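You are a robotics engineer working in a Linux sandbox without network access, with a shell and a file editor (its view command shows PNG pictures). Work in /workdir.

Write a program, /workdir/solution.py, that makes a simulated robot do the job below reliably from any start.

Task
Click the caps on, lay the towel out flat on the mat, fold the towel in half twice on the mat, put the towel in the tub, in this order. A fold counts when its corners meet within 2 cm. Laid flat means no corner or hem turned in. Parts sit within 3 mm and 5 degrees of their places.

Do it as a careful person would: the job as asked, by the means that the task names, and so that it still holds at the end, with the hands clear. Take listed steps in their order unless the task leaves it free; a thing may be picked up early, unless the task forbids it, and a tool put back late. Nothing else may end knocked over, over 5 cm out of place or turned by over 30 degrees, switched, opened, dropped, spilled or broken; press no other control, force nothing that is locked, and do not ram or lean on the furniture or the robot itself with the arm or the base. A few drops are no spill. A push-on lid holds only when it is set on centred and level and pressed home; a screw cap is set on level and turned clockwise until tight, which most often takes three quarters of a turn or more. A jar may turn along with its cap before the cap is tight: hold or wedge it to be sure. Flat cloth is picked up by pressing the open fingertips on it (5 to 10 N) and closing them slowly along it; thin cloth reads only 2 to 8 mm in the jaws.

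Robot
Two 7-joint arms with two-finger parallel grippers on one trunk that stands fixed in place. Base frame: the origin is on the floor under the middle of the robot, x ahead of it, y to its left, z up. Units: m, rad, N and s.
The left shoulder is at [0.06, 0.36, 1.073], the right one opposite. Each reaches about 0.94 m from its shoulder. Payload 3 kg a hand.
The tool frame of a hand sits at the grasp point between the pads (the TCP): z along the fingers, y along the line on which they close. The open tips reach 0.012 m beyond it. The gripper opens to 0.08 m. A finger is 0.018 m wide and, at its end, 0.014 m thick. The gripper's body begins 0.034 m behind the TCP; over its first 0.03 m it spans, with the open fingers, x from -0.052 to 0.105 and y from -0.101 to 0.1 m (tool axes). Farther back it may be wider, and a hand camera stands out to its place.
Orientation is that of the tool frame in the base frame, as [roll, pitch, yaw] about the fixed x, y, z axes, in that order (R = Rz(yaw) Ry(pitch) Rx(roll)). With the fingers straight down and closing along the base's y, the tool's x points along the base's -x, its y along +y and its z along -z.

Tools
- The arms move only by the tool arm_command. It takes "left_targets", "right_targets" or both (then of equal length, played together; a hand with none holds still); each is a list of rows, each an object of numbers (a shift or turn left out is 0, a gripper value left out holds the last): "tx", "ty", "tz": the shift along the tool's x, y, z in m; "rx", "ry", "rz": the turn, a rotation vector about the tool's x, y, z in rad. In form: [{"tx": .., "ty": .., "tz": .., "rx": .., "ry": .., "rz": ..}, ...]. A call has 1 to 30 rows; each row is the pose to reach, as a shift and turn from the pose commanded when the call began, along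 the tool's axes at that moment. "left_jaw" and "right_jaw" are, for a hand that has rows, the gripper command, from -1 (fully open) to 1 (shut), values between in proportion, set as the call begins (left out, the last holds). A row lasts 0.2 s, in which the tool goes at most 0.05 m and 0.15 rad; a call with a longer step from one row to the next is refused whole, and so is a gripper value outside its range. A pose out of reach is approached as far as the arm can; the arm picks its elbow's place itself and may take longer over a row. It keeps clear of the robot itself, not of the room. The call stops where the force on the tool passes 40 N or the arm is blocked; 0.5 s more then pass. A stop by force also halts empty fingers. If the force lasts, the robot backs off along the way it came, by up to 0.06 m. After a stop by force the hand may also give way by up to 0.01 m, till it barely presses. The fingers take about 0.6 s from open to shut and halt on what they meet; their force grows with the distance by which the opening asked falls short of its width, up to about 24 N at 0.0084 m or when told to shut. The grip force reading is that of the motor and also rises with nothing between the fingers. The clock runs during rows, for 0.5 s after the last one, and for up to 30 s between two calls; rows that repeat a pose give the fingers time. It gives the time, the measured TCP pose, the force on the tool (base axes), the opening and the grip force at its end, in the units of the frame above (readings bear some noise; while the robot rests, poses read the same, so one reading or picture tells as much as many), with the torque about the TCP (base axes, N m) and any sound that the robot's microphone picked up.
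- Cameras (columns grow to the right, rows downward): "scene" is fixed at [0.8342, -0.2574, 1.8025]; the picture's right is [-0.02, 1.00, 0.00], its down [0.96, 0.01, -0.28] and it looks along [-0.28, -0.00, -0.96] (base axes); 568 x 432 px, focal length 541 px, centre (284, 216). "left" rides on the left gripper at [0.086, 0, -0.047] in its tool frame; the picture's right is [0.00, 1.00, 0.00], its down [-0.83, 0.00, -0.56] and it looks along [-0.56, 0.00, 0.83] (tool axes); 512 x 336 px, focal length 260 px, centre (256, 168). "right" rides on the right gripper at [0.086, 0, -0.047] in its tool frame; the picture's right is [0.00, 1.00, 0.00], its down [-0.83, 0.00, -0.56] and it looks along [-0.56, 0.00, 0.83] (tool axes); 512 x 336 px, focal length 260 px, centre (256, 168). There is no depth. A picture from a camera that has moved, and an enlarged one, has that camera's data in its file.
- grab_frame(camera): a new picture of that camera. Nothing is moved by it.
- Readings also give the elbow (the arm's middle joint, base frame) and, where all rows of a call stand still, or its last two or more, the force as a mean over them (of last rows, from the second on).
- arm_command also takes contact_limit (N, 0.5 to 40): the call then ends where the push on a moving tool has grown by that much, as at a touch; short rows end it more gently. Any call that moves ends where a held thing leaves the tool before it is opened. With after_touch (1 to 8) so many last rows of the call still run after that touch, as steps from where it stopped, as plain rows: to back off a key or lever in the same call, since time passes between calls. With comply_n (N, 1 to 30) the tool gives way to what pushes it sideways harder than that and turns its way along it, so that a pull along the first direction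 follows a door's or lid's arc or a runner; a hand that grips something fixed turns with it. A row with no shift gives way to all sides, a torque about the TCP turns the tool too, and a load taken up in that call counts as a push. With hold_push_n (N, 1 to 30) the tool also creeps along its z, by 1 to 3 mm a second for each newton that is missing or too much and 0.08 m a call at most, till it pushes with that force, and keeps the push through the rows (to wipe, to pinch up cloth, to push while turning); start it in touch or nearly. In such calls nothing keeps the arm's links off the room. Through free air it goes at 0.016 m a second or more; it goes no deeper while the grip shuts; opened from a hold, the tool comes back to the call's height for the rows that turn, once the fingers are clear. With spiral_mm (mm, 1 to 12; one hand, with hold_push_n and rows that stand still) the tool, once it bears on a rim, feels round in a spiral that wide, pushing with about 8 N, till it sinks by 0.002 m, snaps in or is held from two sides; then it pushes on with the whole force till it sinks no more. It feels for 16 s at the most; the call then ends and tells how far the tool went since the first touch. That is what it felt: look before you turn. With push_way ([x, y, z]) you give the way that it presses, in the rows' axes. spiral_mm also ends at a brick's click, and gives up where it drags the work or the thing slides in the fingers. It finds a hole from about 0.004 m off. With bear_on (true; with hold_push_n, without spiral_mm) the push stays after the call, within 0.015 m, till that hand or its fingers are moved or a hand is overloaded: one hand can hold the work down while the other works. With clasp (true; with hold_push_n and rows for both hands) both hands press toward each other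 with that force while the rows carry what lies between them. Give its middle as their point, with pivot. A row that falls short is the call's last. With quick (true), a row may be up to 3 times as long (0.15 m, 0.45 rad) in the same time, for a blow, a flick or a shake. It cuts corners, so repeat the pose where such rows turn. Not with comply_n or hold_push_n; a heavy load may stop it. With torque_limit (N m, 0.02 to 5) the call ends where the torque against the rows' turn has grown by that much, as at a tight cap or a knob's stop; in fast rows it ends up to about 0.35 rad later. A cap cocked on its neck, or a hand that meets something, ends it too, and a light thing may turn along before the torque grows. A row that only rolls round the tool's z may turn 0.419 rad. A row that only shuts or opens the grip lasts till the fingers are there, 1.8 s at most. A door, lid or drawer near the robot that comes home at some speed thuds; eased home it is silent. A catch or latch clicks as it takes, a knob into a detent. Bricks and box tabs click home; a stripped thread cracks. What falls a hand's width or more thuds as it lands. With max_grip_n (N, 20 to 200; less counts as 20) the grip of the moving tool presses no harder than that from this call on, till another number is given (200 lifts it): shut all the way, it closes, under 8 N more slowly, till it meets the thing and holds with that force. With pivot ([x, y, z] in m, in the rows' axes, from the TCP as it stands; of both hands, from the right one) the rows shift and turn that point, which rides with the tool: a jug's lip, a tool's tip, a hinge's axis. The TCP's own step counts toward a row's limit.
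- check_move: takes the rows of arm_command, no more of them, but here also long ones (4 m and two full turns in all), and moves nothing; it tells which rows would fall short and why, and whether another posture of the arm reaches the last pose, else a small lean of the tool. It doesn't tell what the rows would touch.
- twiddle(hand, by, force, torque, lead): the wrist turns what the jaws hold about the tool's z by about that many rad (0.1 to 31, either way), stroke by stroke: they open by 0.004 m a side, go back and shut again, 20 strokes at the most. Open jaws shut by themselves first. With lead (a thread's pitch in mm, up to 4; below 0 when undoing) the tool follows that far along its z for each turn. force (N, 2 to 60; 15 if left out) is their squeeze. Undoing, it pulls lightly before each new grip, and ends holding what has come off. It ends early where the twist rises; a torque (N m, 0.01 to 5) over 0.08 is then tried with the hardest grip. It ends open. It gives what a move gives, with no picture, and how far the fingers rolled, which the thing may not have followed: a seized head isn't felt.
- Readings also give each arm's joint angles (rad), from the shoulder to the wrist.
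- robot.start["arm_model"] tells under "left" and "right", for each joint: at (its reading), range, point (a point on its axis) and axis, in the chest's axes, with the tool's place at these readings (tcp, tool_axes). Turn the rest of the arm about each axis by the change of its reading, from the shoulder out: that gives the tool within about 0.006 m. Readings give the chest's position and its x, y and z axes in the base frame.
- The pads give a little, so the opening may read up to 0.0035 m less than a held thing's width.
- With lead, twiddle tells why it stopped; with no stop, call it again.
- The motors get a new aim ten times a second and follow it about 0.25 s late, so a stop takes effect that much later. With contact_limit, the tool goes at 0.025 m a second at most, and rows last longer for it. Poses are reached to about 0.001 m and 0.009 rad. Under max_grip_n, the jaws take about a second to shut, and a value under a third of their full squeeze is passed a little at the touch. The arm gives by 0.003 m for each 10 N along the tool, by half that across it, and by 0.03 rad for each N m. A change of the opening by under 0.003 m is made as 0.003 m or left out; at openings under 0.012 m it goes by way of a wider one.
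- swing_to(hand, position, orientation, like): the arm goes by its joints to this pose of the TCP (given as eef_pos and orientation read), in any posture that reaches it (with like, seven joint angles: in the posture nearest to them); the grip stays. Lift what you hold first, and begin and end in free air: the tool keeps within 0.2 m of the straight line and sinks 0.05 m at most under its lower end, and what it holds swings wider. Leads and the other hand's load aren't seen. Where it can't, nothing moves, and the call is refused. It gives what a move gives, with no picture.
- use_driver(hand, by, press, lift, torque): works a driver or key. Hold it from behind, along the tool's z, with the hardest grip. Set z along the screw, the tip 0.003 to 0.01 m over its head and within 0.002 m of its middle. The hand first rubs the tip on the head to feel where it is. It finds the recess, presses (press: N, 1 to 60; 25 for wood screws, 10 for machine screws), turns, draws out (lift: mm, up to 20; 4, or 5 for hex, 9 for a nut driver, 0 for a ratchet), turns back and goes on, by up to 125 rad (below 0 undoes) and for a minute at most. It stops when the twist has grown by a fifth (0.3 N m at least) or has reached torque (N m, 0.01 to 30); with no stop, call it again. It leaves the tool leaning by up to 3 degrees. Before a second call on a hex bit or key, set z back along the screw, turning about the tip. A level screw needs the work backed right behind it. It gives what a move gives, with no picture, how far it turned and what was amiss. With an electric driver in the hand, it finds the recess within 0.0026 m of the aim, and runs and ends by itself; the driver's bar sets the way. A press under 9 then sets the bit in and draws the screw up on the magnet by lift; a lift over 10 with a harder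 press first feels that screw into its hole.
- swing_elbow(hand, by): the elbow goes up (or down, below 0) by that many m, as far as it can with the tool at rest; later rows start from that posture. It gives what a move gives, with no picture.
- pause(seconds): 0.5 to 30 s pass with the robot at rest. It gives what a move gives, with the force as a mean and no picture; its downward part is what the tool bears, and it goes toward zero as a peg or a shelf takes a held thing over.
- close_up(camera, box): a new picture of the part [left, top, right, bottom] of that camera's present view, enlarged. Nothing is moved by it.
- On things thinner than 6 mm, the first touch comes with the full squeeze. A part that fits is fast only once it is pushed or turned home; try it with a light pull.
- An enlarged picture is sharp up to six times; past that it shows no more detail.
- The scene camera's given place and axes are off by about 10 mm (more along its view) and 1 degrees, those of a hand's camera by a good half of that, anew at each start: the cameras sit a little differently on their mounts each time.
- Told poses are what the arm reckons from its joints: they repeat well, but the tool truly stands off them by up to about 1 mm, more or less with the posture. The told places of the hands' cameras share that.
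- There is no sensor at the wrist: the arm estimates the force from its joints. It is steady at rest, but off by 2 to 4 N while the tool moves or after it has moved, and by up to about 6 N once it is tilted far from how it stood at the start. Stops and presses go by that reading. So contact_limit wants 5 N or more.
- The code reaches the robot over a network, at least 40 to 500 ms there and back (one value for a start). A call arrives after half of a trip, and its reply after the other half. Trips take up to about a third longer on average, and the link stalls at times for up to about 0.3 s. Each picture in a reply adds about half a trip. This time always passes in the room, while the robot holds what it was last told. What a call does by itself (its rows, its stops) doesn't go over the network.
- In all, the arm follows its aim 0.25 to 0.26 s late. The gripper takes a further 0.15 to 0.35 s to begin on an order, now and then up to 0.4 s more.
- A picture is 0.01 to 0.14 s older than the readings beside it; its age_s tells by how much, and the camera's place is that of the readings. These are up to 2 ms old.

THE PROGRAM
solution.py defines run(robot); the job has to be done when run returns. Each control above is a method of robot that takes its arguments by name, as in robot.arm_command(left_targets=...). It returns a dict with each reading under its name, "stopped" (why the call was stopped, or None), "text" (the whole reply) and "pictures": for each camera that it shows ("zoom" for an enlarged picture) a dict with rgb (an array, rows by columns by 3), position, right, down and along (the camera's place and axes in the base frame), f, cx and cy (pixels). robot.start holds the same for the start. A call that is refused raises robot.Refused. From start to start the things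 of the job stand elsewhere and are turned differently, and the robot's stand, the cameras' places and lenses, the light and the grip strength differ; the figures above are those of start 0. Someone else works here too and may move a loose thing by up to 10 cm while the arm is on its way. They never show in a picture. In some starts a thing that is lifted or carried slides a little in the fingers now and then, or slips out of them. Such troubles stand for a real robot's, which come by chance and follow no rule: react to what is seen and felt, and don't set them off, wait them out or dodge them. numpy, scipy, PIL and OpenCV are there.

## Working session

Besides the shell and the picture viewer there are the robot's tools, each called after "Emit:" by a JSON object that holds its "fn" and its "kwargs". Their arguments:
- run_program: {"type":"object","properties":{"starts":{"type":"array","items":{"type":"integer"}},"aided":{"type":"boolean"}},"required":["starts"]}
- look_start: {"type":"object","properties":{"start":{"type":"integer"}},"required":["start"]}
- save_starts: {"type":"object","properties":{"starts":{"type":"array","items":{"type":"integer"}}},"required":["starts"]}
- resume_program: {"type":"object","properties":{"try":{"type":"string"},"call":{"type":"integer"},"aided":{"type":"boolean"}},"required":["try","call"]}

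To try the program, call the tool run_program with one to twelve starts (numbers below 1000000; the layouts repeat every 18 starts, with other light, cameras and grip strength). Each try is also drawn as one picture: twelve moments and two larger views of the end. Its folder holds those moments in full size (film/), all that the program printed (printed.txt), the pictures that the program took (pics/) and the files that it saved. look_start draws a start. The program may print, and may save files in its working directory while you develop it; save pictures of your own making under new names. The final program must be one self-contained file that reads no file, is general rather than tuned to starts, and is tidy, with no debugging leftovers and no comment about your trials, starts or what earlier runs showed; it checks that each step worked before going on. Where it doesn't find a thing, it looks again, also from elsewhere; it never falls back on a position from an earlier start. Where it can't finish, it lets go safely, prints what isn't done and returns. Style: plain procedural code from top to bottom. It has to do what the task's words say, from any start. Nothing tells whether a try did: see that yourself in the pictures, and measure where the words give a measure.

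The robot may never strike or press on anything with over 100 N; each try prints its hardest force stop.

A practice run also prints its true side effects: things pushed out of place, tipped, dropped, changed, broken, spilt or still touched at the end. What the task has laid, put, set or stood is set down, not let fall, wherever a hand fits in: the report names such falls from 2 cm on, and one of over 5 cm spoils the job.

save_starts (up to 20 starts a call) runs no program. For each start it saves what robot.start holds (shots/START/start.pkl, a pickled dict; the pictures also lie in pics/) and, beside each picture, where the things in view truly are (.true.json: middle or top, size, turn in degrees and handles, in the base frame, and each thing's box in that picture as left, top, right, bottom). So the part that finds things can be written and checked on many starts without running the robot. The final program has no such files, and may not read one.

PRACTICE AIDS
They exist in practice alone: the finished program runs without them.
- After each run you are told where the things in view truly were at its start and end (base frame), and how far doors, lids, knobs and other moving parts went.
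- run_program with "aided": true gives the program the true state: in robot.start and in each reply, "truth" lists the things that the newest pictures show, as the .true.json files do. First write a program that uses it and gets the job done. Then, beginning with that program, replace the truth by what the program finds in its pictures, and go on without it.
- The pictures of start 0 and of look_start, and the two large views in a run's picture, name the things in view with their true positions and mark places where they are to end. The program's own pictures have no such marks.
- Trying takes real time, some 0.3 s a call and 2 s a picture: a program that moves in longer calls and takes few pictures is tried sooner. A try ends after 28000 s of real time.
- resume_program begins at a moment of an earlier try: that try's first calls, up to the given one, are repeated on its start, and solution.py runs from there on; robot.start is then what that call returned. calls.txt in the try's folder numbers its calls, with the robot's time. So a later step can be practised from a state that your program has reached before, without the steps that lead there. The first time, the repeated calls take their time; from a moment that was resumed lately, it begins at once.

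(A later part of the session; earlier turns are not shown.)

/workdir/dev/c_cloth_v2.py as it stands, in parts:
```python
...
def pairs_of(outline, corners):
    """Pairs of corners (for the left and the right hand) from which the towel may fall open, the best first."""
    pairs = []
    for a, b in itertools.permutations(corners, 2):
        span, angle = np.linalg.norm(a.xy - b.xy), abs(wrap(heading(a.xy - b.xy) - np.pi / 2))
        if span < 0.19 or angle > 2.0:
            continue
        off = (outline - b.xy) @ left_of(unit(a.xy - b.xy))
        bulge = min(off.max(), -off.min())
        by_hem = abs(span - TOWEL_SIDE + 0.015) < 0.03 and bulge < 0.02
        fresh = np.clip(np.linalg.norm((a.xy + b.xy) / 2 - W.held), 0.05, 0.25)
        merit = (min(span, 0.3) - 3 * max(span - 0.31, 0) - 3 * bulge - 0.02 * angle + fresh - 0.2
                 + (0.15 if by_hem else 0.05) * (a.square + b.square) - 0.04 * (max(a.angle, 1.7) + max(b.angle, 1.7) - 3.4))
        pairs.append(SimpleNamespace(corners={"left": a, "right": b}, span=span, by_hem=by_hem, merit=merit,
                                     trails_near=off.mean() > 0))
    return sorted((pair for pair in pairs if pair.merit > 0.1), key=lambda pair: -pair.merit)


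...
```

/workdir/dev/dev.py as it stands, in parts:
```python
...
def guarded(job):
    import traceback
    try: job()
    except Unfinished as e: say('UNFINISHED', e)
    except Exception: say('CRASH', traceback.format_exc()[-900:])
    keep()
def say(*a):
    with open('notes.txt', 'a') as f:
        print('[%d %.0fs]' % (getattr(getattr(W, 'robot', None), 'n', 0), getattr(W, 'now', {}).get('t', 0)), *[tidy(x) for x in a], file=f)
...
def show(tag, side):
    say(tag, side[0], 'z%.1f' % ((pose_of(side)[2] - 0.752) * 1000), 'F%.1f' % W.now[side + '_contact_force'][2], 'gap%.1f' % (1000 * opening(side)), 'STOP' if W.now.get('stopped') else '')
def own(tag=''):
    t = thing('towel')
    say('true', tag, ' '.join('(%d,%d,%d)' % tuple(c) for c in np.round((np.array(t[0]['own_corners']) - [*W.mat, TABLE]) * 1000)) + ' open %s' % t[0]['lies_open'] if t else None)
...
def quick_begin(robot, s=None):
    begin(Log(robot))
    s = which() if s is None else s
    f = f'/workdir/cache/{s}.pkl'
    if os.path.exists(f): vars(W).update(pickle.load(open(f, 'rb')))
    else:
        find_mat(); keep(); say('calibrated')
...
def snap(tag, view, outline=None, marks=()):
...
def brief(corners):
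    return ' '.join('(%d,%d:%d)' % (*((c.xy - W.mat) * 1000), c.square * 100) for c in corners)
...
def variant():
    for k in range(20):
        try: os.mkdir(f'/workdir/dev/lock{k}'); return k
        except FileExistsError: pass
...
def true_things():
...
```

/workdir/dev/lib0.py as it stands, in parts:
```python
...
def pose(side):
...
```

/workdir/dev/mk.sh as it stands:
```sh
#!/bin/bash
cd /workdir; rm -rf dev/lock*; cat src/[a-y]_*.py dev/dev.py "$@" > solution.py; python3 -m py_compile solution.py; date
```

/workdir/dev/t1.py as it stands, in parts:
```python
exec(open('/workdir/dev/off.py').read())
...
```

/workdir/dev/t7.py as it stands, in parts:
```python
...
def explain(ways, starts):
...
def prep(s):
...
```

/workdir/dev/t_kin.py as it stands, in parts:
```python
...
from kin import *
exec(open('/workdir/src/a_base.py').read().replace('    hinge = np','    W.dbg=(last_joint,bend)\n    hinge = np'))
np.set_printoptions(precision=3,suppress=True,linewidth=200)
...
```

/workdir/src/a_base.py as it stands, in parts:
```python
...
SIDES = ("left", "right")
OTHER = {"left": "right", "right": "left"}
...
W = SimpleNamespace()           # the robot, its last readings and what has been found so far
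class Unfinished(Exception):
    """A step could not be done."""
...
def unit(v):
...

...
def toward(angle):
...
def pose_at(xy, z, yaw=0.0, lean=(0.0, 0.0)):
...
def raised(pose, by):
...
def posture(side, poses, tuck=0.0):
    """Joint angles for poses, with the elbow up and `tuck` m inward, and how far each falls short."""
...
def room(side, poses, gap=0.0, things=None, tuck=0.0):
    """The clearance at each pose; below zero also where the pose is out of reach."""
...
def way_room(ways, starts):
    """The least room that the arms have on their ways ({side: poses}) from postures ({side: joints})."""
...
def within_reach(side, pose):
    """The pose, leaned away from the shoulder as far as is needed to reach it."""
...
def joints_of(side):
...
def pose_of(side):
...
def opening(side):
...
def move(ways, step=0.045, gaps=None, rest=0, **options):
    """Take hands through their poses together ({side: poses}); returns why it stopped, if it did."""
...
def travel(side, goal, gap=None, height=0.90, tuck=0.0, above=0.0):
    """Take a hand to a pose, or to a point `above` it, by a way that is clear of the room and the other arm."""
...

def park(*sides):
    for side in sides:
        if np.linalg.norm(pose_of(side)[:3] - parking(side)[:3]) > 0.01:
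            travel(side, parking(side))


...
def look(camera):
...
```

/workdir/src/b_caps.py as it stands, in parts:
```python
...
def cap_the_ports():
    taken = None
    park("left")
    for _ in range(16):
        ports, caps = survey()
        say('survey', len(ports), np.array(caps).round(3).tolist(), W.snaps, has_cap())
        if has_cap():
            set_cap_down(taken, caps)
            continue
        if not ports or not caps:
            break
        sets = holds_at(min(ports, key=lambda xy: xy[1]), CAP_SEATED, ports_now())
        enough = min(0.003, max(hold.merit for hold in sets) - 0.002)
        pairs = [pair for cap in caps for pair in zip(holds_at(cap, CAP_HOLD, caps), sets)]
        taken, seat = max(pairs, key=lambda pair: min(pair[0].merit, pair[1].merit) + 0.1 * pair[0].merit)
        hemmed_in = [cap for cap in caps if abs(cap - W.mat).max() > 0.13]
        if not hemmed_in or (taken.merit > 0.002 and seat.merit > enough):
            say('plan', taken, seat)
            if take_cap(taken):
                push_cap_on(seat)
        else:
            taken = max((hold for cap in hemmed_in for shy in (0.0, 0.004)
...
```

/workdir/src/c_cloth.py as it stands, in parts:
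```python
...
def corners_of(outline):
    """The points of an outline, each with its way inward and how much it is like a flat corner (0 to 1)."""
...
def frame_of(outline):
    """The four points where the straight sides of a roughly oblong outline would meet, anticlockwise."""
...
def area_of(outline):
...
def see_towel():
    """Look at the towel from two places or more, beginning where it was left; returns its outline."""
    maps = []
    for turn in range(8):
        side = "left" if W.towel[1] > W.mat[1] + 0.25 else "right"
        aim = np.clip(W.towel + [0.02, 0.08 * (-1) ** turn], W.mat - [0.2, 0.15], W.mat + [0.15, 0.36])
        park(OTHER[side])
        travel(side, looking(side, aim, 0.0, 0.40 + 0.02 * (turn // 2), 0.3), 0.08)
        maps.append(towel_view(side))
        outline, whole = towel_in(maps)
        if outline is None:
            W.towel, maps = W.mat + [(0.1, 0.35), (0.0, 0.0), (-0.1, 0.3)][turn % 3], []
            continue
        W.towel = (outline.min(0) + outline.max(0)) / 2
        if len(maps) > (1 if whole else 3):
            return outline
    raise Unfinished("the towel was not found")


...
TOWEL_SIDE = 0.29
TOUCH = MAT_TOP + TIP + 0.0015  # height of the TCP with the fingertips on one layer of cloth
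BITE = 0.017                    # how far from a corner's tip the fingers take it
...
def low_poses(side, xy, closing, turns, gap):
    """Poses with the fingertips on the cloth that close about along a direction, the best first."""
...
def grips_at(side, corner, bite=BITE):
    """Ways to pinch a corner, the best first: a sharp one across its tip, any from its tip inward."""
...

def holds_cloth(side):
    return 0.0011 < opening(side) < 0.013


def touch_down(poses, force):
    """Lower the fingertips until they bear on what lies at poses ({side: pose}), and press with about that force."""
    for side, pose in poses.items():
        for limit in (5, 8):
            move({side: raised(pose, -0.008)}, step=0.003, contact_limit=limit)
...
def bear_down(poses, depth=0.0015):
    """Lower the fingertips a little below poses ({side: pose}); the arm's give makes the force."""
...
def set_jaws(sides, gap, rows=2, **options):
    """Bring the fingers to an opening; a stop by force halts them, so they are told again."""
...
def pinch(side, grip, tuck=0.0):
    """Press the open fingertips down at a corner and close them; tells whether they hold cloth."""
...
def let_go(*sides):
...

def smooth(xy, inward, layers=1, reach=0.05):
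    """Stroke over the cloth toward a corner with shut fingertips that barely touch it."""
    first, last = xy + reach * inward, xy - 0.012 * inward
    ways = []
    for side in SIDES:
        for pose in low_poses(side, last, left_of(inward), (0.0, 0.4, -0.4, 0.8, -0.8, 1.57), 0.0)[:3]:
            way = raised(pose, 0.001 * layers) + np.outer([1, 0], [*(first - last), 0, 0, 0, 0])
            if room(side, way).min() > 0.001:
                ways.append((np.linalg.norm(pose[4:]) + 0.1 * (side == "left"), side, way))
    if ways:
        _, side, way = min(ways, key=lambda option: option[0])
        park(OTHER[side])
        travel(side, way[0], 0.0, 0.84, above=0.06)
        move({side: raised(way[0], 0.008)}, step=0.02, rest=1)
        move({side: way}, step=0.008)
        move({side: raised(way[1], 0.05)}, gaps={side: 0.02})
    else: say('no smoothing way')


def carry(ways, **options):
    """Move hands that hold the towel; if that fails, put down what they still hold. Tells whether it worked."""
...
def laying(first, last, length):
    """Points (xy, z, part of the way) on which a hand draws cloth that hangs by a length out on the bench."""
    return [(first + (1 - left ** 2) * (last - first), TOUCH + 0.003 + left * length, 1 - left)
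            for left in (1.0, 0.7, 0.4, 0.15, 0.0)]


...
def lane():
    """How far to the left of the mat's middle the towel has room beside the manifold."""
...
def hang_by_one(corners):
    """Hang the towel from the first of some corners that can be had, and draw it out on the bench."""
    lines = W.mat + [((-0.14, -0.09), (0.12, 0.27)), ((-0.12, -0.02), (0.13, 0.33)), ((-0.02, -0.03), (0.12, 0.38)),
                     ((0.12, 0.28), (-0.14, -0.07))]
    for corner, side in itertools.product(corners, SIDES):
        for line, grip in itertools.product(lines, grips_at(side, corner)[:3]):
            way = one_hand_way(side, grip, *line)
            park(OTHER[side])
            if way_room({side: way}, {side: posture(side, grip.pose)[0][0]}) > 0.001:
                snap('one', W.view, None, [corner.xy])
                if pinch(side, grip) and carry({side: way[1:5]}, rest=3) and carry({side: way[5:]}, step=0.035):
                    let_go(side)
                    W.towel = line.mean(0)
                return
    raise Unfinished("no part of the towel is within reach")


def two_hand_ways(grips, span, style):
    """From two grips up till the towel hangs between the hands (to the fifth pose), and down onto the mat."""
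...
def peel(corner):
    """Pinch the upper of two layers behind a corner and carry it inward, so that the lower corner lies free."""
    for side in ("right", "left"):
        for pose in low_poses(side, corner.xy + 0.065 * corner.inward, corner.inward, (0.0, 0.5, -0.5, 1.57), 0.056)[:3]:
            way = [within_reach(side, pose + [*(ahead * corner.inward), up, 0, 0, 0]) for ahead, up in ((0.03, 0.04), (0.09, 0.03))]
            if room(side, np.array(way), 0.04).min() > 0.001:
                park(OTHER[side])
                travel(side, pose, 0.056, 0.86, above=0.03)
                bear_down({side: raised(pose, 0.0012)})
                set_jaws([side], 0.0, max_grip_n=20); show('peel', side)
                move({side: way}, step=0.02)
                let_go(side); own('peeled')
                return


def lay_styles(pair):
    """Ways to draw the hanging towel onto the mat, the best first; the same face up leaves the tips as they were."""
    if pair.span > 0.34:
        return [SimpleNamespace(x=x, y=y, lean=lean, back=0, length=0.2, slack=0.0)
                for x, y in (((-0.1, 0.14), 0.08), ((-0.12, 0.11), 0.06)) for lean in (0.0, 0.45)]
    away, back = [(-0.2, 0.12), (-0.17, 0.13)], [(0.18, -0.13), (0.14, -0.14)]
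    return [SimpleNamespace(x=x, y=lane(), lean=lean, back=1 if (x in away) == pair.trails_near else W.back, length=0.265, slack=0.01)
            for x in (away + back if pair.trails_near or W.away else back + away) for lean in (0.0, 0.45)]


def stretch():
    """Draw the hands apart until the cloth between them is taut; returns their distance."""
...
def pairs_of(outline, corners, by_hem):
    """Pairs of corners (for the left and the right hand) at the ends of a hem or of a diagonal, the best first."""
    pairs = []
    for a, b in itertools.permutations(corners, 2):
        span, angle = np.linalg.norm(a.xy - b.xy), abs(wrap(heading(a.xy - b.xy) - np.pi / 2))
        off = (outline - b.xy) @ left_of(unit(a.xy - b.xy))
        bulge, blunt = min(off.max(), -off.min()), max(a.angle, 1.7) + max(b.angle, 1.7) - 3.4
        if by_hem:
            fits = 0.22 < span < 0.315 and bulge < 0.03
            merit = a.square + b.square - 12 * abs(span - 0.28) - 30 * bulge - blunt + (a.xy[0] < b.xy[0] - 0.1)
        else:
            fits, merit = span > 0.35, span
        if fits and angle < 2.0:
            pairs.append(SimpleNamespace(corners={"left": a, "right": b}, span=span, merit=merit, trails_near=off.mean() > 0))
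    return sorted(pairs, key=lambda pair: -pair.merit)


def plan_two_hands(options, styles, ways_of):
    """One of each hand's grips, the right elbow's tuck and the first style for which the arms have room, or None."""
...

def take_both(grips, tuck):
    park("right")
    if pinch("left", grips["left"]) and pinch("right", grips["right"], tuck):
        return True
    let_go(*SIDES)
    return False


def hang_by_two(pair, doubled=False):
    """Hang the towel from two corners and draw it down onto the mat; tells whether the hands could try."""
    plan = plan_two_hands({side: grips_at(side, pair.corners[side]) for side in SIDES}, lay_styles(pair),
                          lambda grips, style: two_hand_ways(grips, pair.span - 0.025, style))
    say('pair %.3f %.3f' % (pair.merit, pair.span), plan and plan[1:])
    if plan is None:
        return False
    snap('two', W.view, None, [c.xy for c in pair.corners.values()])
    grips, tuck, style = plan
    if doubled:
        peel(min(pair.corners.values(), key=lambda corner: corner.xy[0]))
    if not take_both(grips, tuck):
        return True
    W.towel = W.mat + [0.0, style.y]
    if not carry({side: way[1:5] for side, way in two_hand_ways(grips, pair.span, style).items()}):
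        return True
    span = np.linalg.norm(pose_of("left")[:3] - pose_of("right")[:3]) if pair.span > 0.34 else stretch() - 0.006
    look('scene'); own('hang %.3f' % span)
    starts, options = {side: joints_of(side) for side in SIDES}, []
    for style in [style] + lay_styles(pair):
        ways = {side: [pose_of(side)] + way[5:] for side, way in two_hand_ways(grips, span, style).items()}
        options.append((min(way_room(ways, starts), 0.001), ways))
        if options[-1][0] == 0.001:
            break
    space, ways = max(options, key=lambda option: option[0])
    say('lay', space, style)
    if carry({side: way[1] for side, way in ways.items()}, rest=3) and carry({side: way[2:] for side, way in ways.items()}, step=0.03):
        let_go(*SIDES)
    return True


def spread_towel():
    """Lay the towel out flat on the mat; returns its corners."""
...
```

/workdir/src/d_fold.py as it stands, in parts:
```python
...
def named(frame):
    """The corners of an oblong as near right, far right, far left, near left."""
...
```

```bash
cd /workdir; cat > dev/t10.py <<'E'
exec(open('/workdir/dev/t7.py').read().split("C=lambda")[0])
import sys
C=lambda x,y,a,ang: SimpleNamespace(xy=W.mat+[x,y],inward=toward(a),square=float(ang>1.5),angle=ang)
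W.away=1; W.back=-1
for s in map(int, sys.argv[1:]):
    prep(s)
    L=SimpleNamespace(pose=within_reach('left',pose_at(W.mat+[0.125,0.25],TOUCH+0.003,-np.pi/2)))
    for g in grips_at('right',C(-0.07,0.08,0,1.57))[:2]:
      grips={'left':L,'right':g}; st={k:posture(k,grips[k].pose)[0][0] for k in SIDES}
      res=[way_room(two_hand_ways(grips,0.265,SimpleNamespace(x=x,y=lane(),lean=lean,back=b,length=0.265,slack=0.01)),st) for x in ((-0.2,0.12),(-0.17,0.13)) for b in (-1,0) for lean in (0,0.45)]
      print(s,g.pose[3].round(2),np.round(np.array(res)*1000).astype(int))
      if max(res)<0.001: explain(two_hand_ways(grips,0.265,SimpleNamespace(x=(-0.17,0.13),y=lane(),lean=0.45,back=-1,length=0.265,slack=0.01)),st)
E
(python3 dev/t10.py 0 1 2 4 5 6 7 > /tmp/a.txt & python3 dev/t10.py 8 9 10 13 15 17 > /tmp/b.txt; wait); cat /tmp/a.txt /tmp/b.txt
```

```text
0 0.0 [ 12  12  -1  -1  12  12 -11 -11]
0 0.2 [ 12  11  -1  -1   7   5 -11 -11]
1 0.0 [-18  -2 -18  -1  -8  -1 -11 -11]
    left  []
    right  [(-0.001, 'manifold', 50, 60)]
    between 0.01 6
1 0.2 [-18  -1 -18  -1  -8  -2 -11 -11]
    left  []
    right  [(-0.002, 'manifold', 50, 60), (0.005, 'bell', 30, 57)]
    between 0.01 6
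2 0.0 [-17  10 -17  -1  -5   8 -11 -11]
2 0.2 [-17  10 -17  -1  -6   8 -11 -11]
4 -0.0 [ 11   8  -1  -1  10   7 -11 -11]
4 -0.2 [ 11   8  -1  -1   5   5 -11 -11]
5 0.0 [ 12  12  -1  -1  10  10 -11 -11]
5 0.2 [ 12  11  -1  -1   7   5 -11 -11]
6 -0.0 [ -2  -2  -1  -1  -2  -2 -11 -11]
    left  [(0.007, 'cthings', 6, 60)]
    right  [(-0.002, 'manifold', 50, 60)]
    between 0.033 8
6 -0.2 [ -2  -2  -1  -1   2   2 -11 -11]
7 0.0 [  4   4  -1  -1  10  10 -11 -11]
7 0.2 [ 10  10  -1  -1   7   5 -11 -11]
8 0.0 [ 12  12  -1  -1  10  10 -11 -11]
8 0.2 [ 12  11  -1  -1   7   5 -11 -11]
9 0.0 [ 12  12  -1  -1  10  10 -11 -11]
9 0.2 [ 12  11  -1  -1   7   5 -11 -11]
10 0.0 [  1   1  -1  -1  -5  -5 -11 -11]
    left  [(-0.005, 'table', 8, 60)]
    right  [(0.009, 'manifold', 28, 60)]
    between 0.027 6
10 0.2 [  1   1  -1  -1  -5  -5 -11 -11]
13 0.0 [-18  -1 -18  -1  -6  -1 -11 -11]
    left  [(0.008, 'news', 50, 60)]
    right  [(-0.001, 'manifold', 46, 60), (0.009, 'bell', 56, 60)]
    between 0.01 6
13 0.2 [-18  -1 -18  -1  -7  -1 -11 -11]
    left  [(0.008, 'news', 50, 60)]
    right  [(-0.001, 'manifold', 46, 60)]
    between 0.01 6
15 -0.0 [ 12  12  -1  -1  12  12 -11 -11]
15 -0.2 [ 12  12  -1  -1   5   5 -11 -11]
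17 0.0 [  5   5  -1  -1   5   5 -11 -11]
17 0.2 [  5   5  -1  -1   5   5 -11 -11]
```

```bash
cd /workdir; python3 - <<'E'
s = open('src/a_base.py').read()
def rep(a, b, n=1):
    global s
    assert s.count(a) == n, (a, s.count(a)); s = s.replace(a, b)
rep('''def park(*sides):
    for side in sides:
        if np.linalg''', '''def holds_cloth(side):
    return 0.0011 < opening(side) < 0.013


def park(*sides):
    """Take hands out of the way, unless they hold the towel."""
    for side in sides:
        if not holds_cloth(side) and np.linalg''')
open('src/a_base.py', 'w').write(s)
s = open('src/c_cloth.py').read()
rep('''def holds_cloth(side):
    return 0.0011 < opening(side) < 0.013


''', '')
rep('''        side = "left" if W.towel[1] > W.mat[1] + 0.25 else "right"
        aim = np.clip(W.towel + [0.02, 0.08 * (-1) ** turn], W.mat - [0.2, 0.15], W.mat + [0.15, 0.36])''',
'''        held = holds_cloth("left")
        side = "left" if W.towel[1] > W.mat[1] + 0.25 and not held else "right"
        aim = np.clip(W.towel + [0.02, 0.08 * (-1) ** turn], W.mat - [0.2, 0.15], W.mat + [0.15, 0.03 if held else 0.36])''')
rep('''        if len(maps) > (1 if whole else 3):''', '''        if held or len(maps) > (1 if whole else 3):''')
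rep('''TOUCH + 0.003 + left * length''', '''TOUCH + 0.008 + left * length''')
rep('''                    let_go(side)
                    W.towel = line.mean(0)
''', '''                    W.towel = line.mean(0)
                    if side == "right" or line[1, 1] < line[0, 1]:
                        let_go(side)
''')
rep('''    """Hang the towel from the first of some corners that can be had, and draw it out on the bench."""''',
    '''    """Hang the towel from the first corner that can be had and draw it out; the left hand keeps its hold."""''')
a = s.index('def take_both('); 
s = s[:a] + '''def take_both(grips, tuck):
    park("right")
    if holds_cloth("left") or pinch("left", grips["left"]):
        if pinch("right", grips["right"], tuck):
            return True
    else:
        let_go("left")
    return False


def hang_by_two(pair, doubled=False):
    """Hang the towel from two corners and draw it down onto the mat; tells whether the hands could try."""
    options = {side: grips_at(side, pair.corners[side]) for side in SIDES}
    if holds_cloth("left"):
        options["left"] = [SimpleNamespace(pose=pose_of("left"))]
    plan = plan_two_hands(options, lay_styles(pair), lambda grips, style: two_hand_ways(grips, pair.span - 0.025, style))
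    say('pair %.3f %.3f' % (pair.merit, pair.span), plan and plan[1:])
    if plan is None:
        return False
    snap('two', W.view, None, [c.xy for c in pair.corners.values()])
    grips, tuck, style = plan
    if doubled:
        peel(min(pair.corners.values(), key=lambda corner: corner.xy[0]))
    if not take_both(grips, tuck):
        return True
    W.towel = W.mat + [0.0, style.y]
    if not carry({side: way[1:5] for side, way in two_hand_ways(grips, pair.span, style).items()}):
        return True
    span = stretch() - 0.006 if pair.by_hem else np.linalg.norm(pose_of("left")[:3] - pose_of("right")[:3])
    look('scene'); own('hang %.3f' % span)
    starts, options = {side: joints_of(side) for side in SIDES}, []
    for style in [style] + lay_styles(pair):
        ways = {side: [pose_of(side)] + way[5:] for side, way in two_hand_ways(grips, span, style).items()}
        options.append((min(way_room(ways, starts), 0.001), ways))
        if options[-1][0] == 0.001:
            break
    space, ways = max(options, key=lambda option: option[0])
    say('lay', space, style)
    if carry({side: way[1] for side, way in ways.items()}, rest=3) and carry({side: way[2:] for side, way in ways.items()}, step=0.03):
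        let_go(*(SIDES if pair.by_hem else ["right"]))
    return True


def spread_towel():
    """Lay the towel out flat on the mat; returns its corners."""
    last = None
    for _ in range(W.rounds):
        outline = see_towel()
        corners, frame, cover = corners_of(outline), frame_of(outline), area_of(outline) / TOWEL_SIDE ** 2
        sides = np.linalg.norm(frame - np.roll(frame, 1, 0), axis=1)
        lacking = np.linalg.norm(outline - frame[:, None], axis=-1).min(1)
        say('SEEN %.3f' % cover, sides.round(3), lacking.round(3), brief(corners)); own()
        if cover > 0.9 and abs(sides - TOWEL_SIDE).max() < 0.025 and lacking.max() < 0.04:
            snap('flat', W.view, outline, frame)
            if last == "smooth":
                return frame
            for corner in named(frame):
                smooth(corner.xy, corner.inward)
            last = "smooth"
            continue
        hems = pairs_of(outline, corners, True)[:3] if last == "diagonal" or cover > 0.6 else []
        if any(hang_by_two(pair, last == "diagonal") for pair in hems):
            last = "hem"
        elif last != "diagonal" and any(map(hang_by_two, pairs_of(outline, corners, False)[:2])):
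            last = "diagonal"
        elif holds_cloth("left"):
            snap('letgo', W.view, outline)
            let_go("left")
        else:
            start = W.mat + [0.12, 0.3] if last == "one" else W.towel
            hang_by_one(sorted(corners, key=lambda corner: -corner.square - 6 * np.linalg.norm(corner.xy - start) + 0.2 * abs(corner.angle - 1.57)))
            last = "one"
    outline = see_towel(); snap('last', W.view, outline); own('last')
    raise Unfinished("the towel does not lie flat")
'''
rep('''    pairs = []
    for a, b in itertools.permutations(corners, 2):
''', '''    pairs, lefts = [], corners
    if holds_cloth("left"):
        held = pose_of("left")[:2]
        inward = unit(outline.mean(0) - held)
        lefts = [SimpleNamespace(xy=held - BITE * inward, inward=inward, angle=1.0, square=0.0)]
    for a, b in itertools.product(lefts, corners):
''')
rep(" - blunt + (a.xy[0] < b.xy[0] - 0.1)", " - blunt - 0.2 * angle")
rep("span=span, merit=merit, trails_near", "span=span, by_hem=by_hem, merit=merit,\n                                         trails_near")
rep("    if pair.span > 0.34:\n", "    if not pair.by_hem:\n")
rep('''    for side in ("right", "left"):
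        for pose in low_poses(side, corner.xy + 0.065 * corner.inward, corner.inward, (0.0, 0.5, -0.5, 1.57), 0.056)[:3]:
            way = [within_reach(side, pose + [*(ahead * corner.inward), up, 0, 0, 0]) for ahead, up in ((0.03, 0.04), (0.09, 0.03))]
            if room(side, np.array(way), 0.04).min() > 0.001:
                park(OTHER[side])
                travel(side, pose, 0.056, 0.86, above=0.03)
                bear_down({side: raised(pose, 0.0012)})
                set_jaws([side], 0.0, max_grip_n=20); show('peel', side)
                move({side: way}, step=0.02)
                let_go(side); own('peeled')
                return
''', '''    park("left")
    for pose in low_poses("right", corner.xy + 0.06 * corner.inward, corner.inward, (0.0, 0.5, -0.5, 1.57), 0.056)[:4]:
        way = [pose + [*(ahead * corner.inward), up, 0, 0, 0] for ahead, up in ((0.0, 0.0), (0.025, 0.04), (0.075, 0.03))]
        if way_room({"right": way}, {"right": posture("right", pose)[0][0]}) > 0.001:
            travel("right", pose, 0.056, 0.86, above=0.03)
            bear_down({"right": raised(pose, 0.0012)})
            set_jaws(["right"], 0.0, max_grip_n=20); show('peel', 'right')
            move({"right": way[1:]}, step=0.02)
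            let_go("right"); own('peeled')
            return
    say('NO PEEL WAY')
''')
rep("first, last = xy + reach * inward, xy - 0.012 * inward", "first, last = xy + reach * inward, xy - 0.005 * inward")
rep("def smooth(xy, inward, layers=1, reach=0.05):", "def smooth(xy, inward, layers=1, reach=0.04):")
rep("raised(pose, 0.001 * layers)", "raised(pose, W.hover)")
open('src/c_cloth.py', 'w').write(s)
E
cat > dev/w2.py <<'E'
def run(robot):
    v = variant()
    quick_begin(robot); true_things()
    W.towel = W.mat + [0.12, 0.33]; W.rounds = 5; W.away = v % 4 != 3; W.back = -1; W.hover = (0.001, 0.002, 0.003)[v % 3]
    say('hover', W.hover, 'away', W.away)
    guarded(spread_towel)
E
dev/mk.sh dev/w2.py
```

```text
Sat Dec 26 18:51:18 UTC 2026
```

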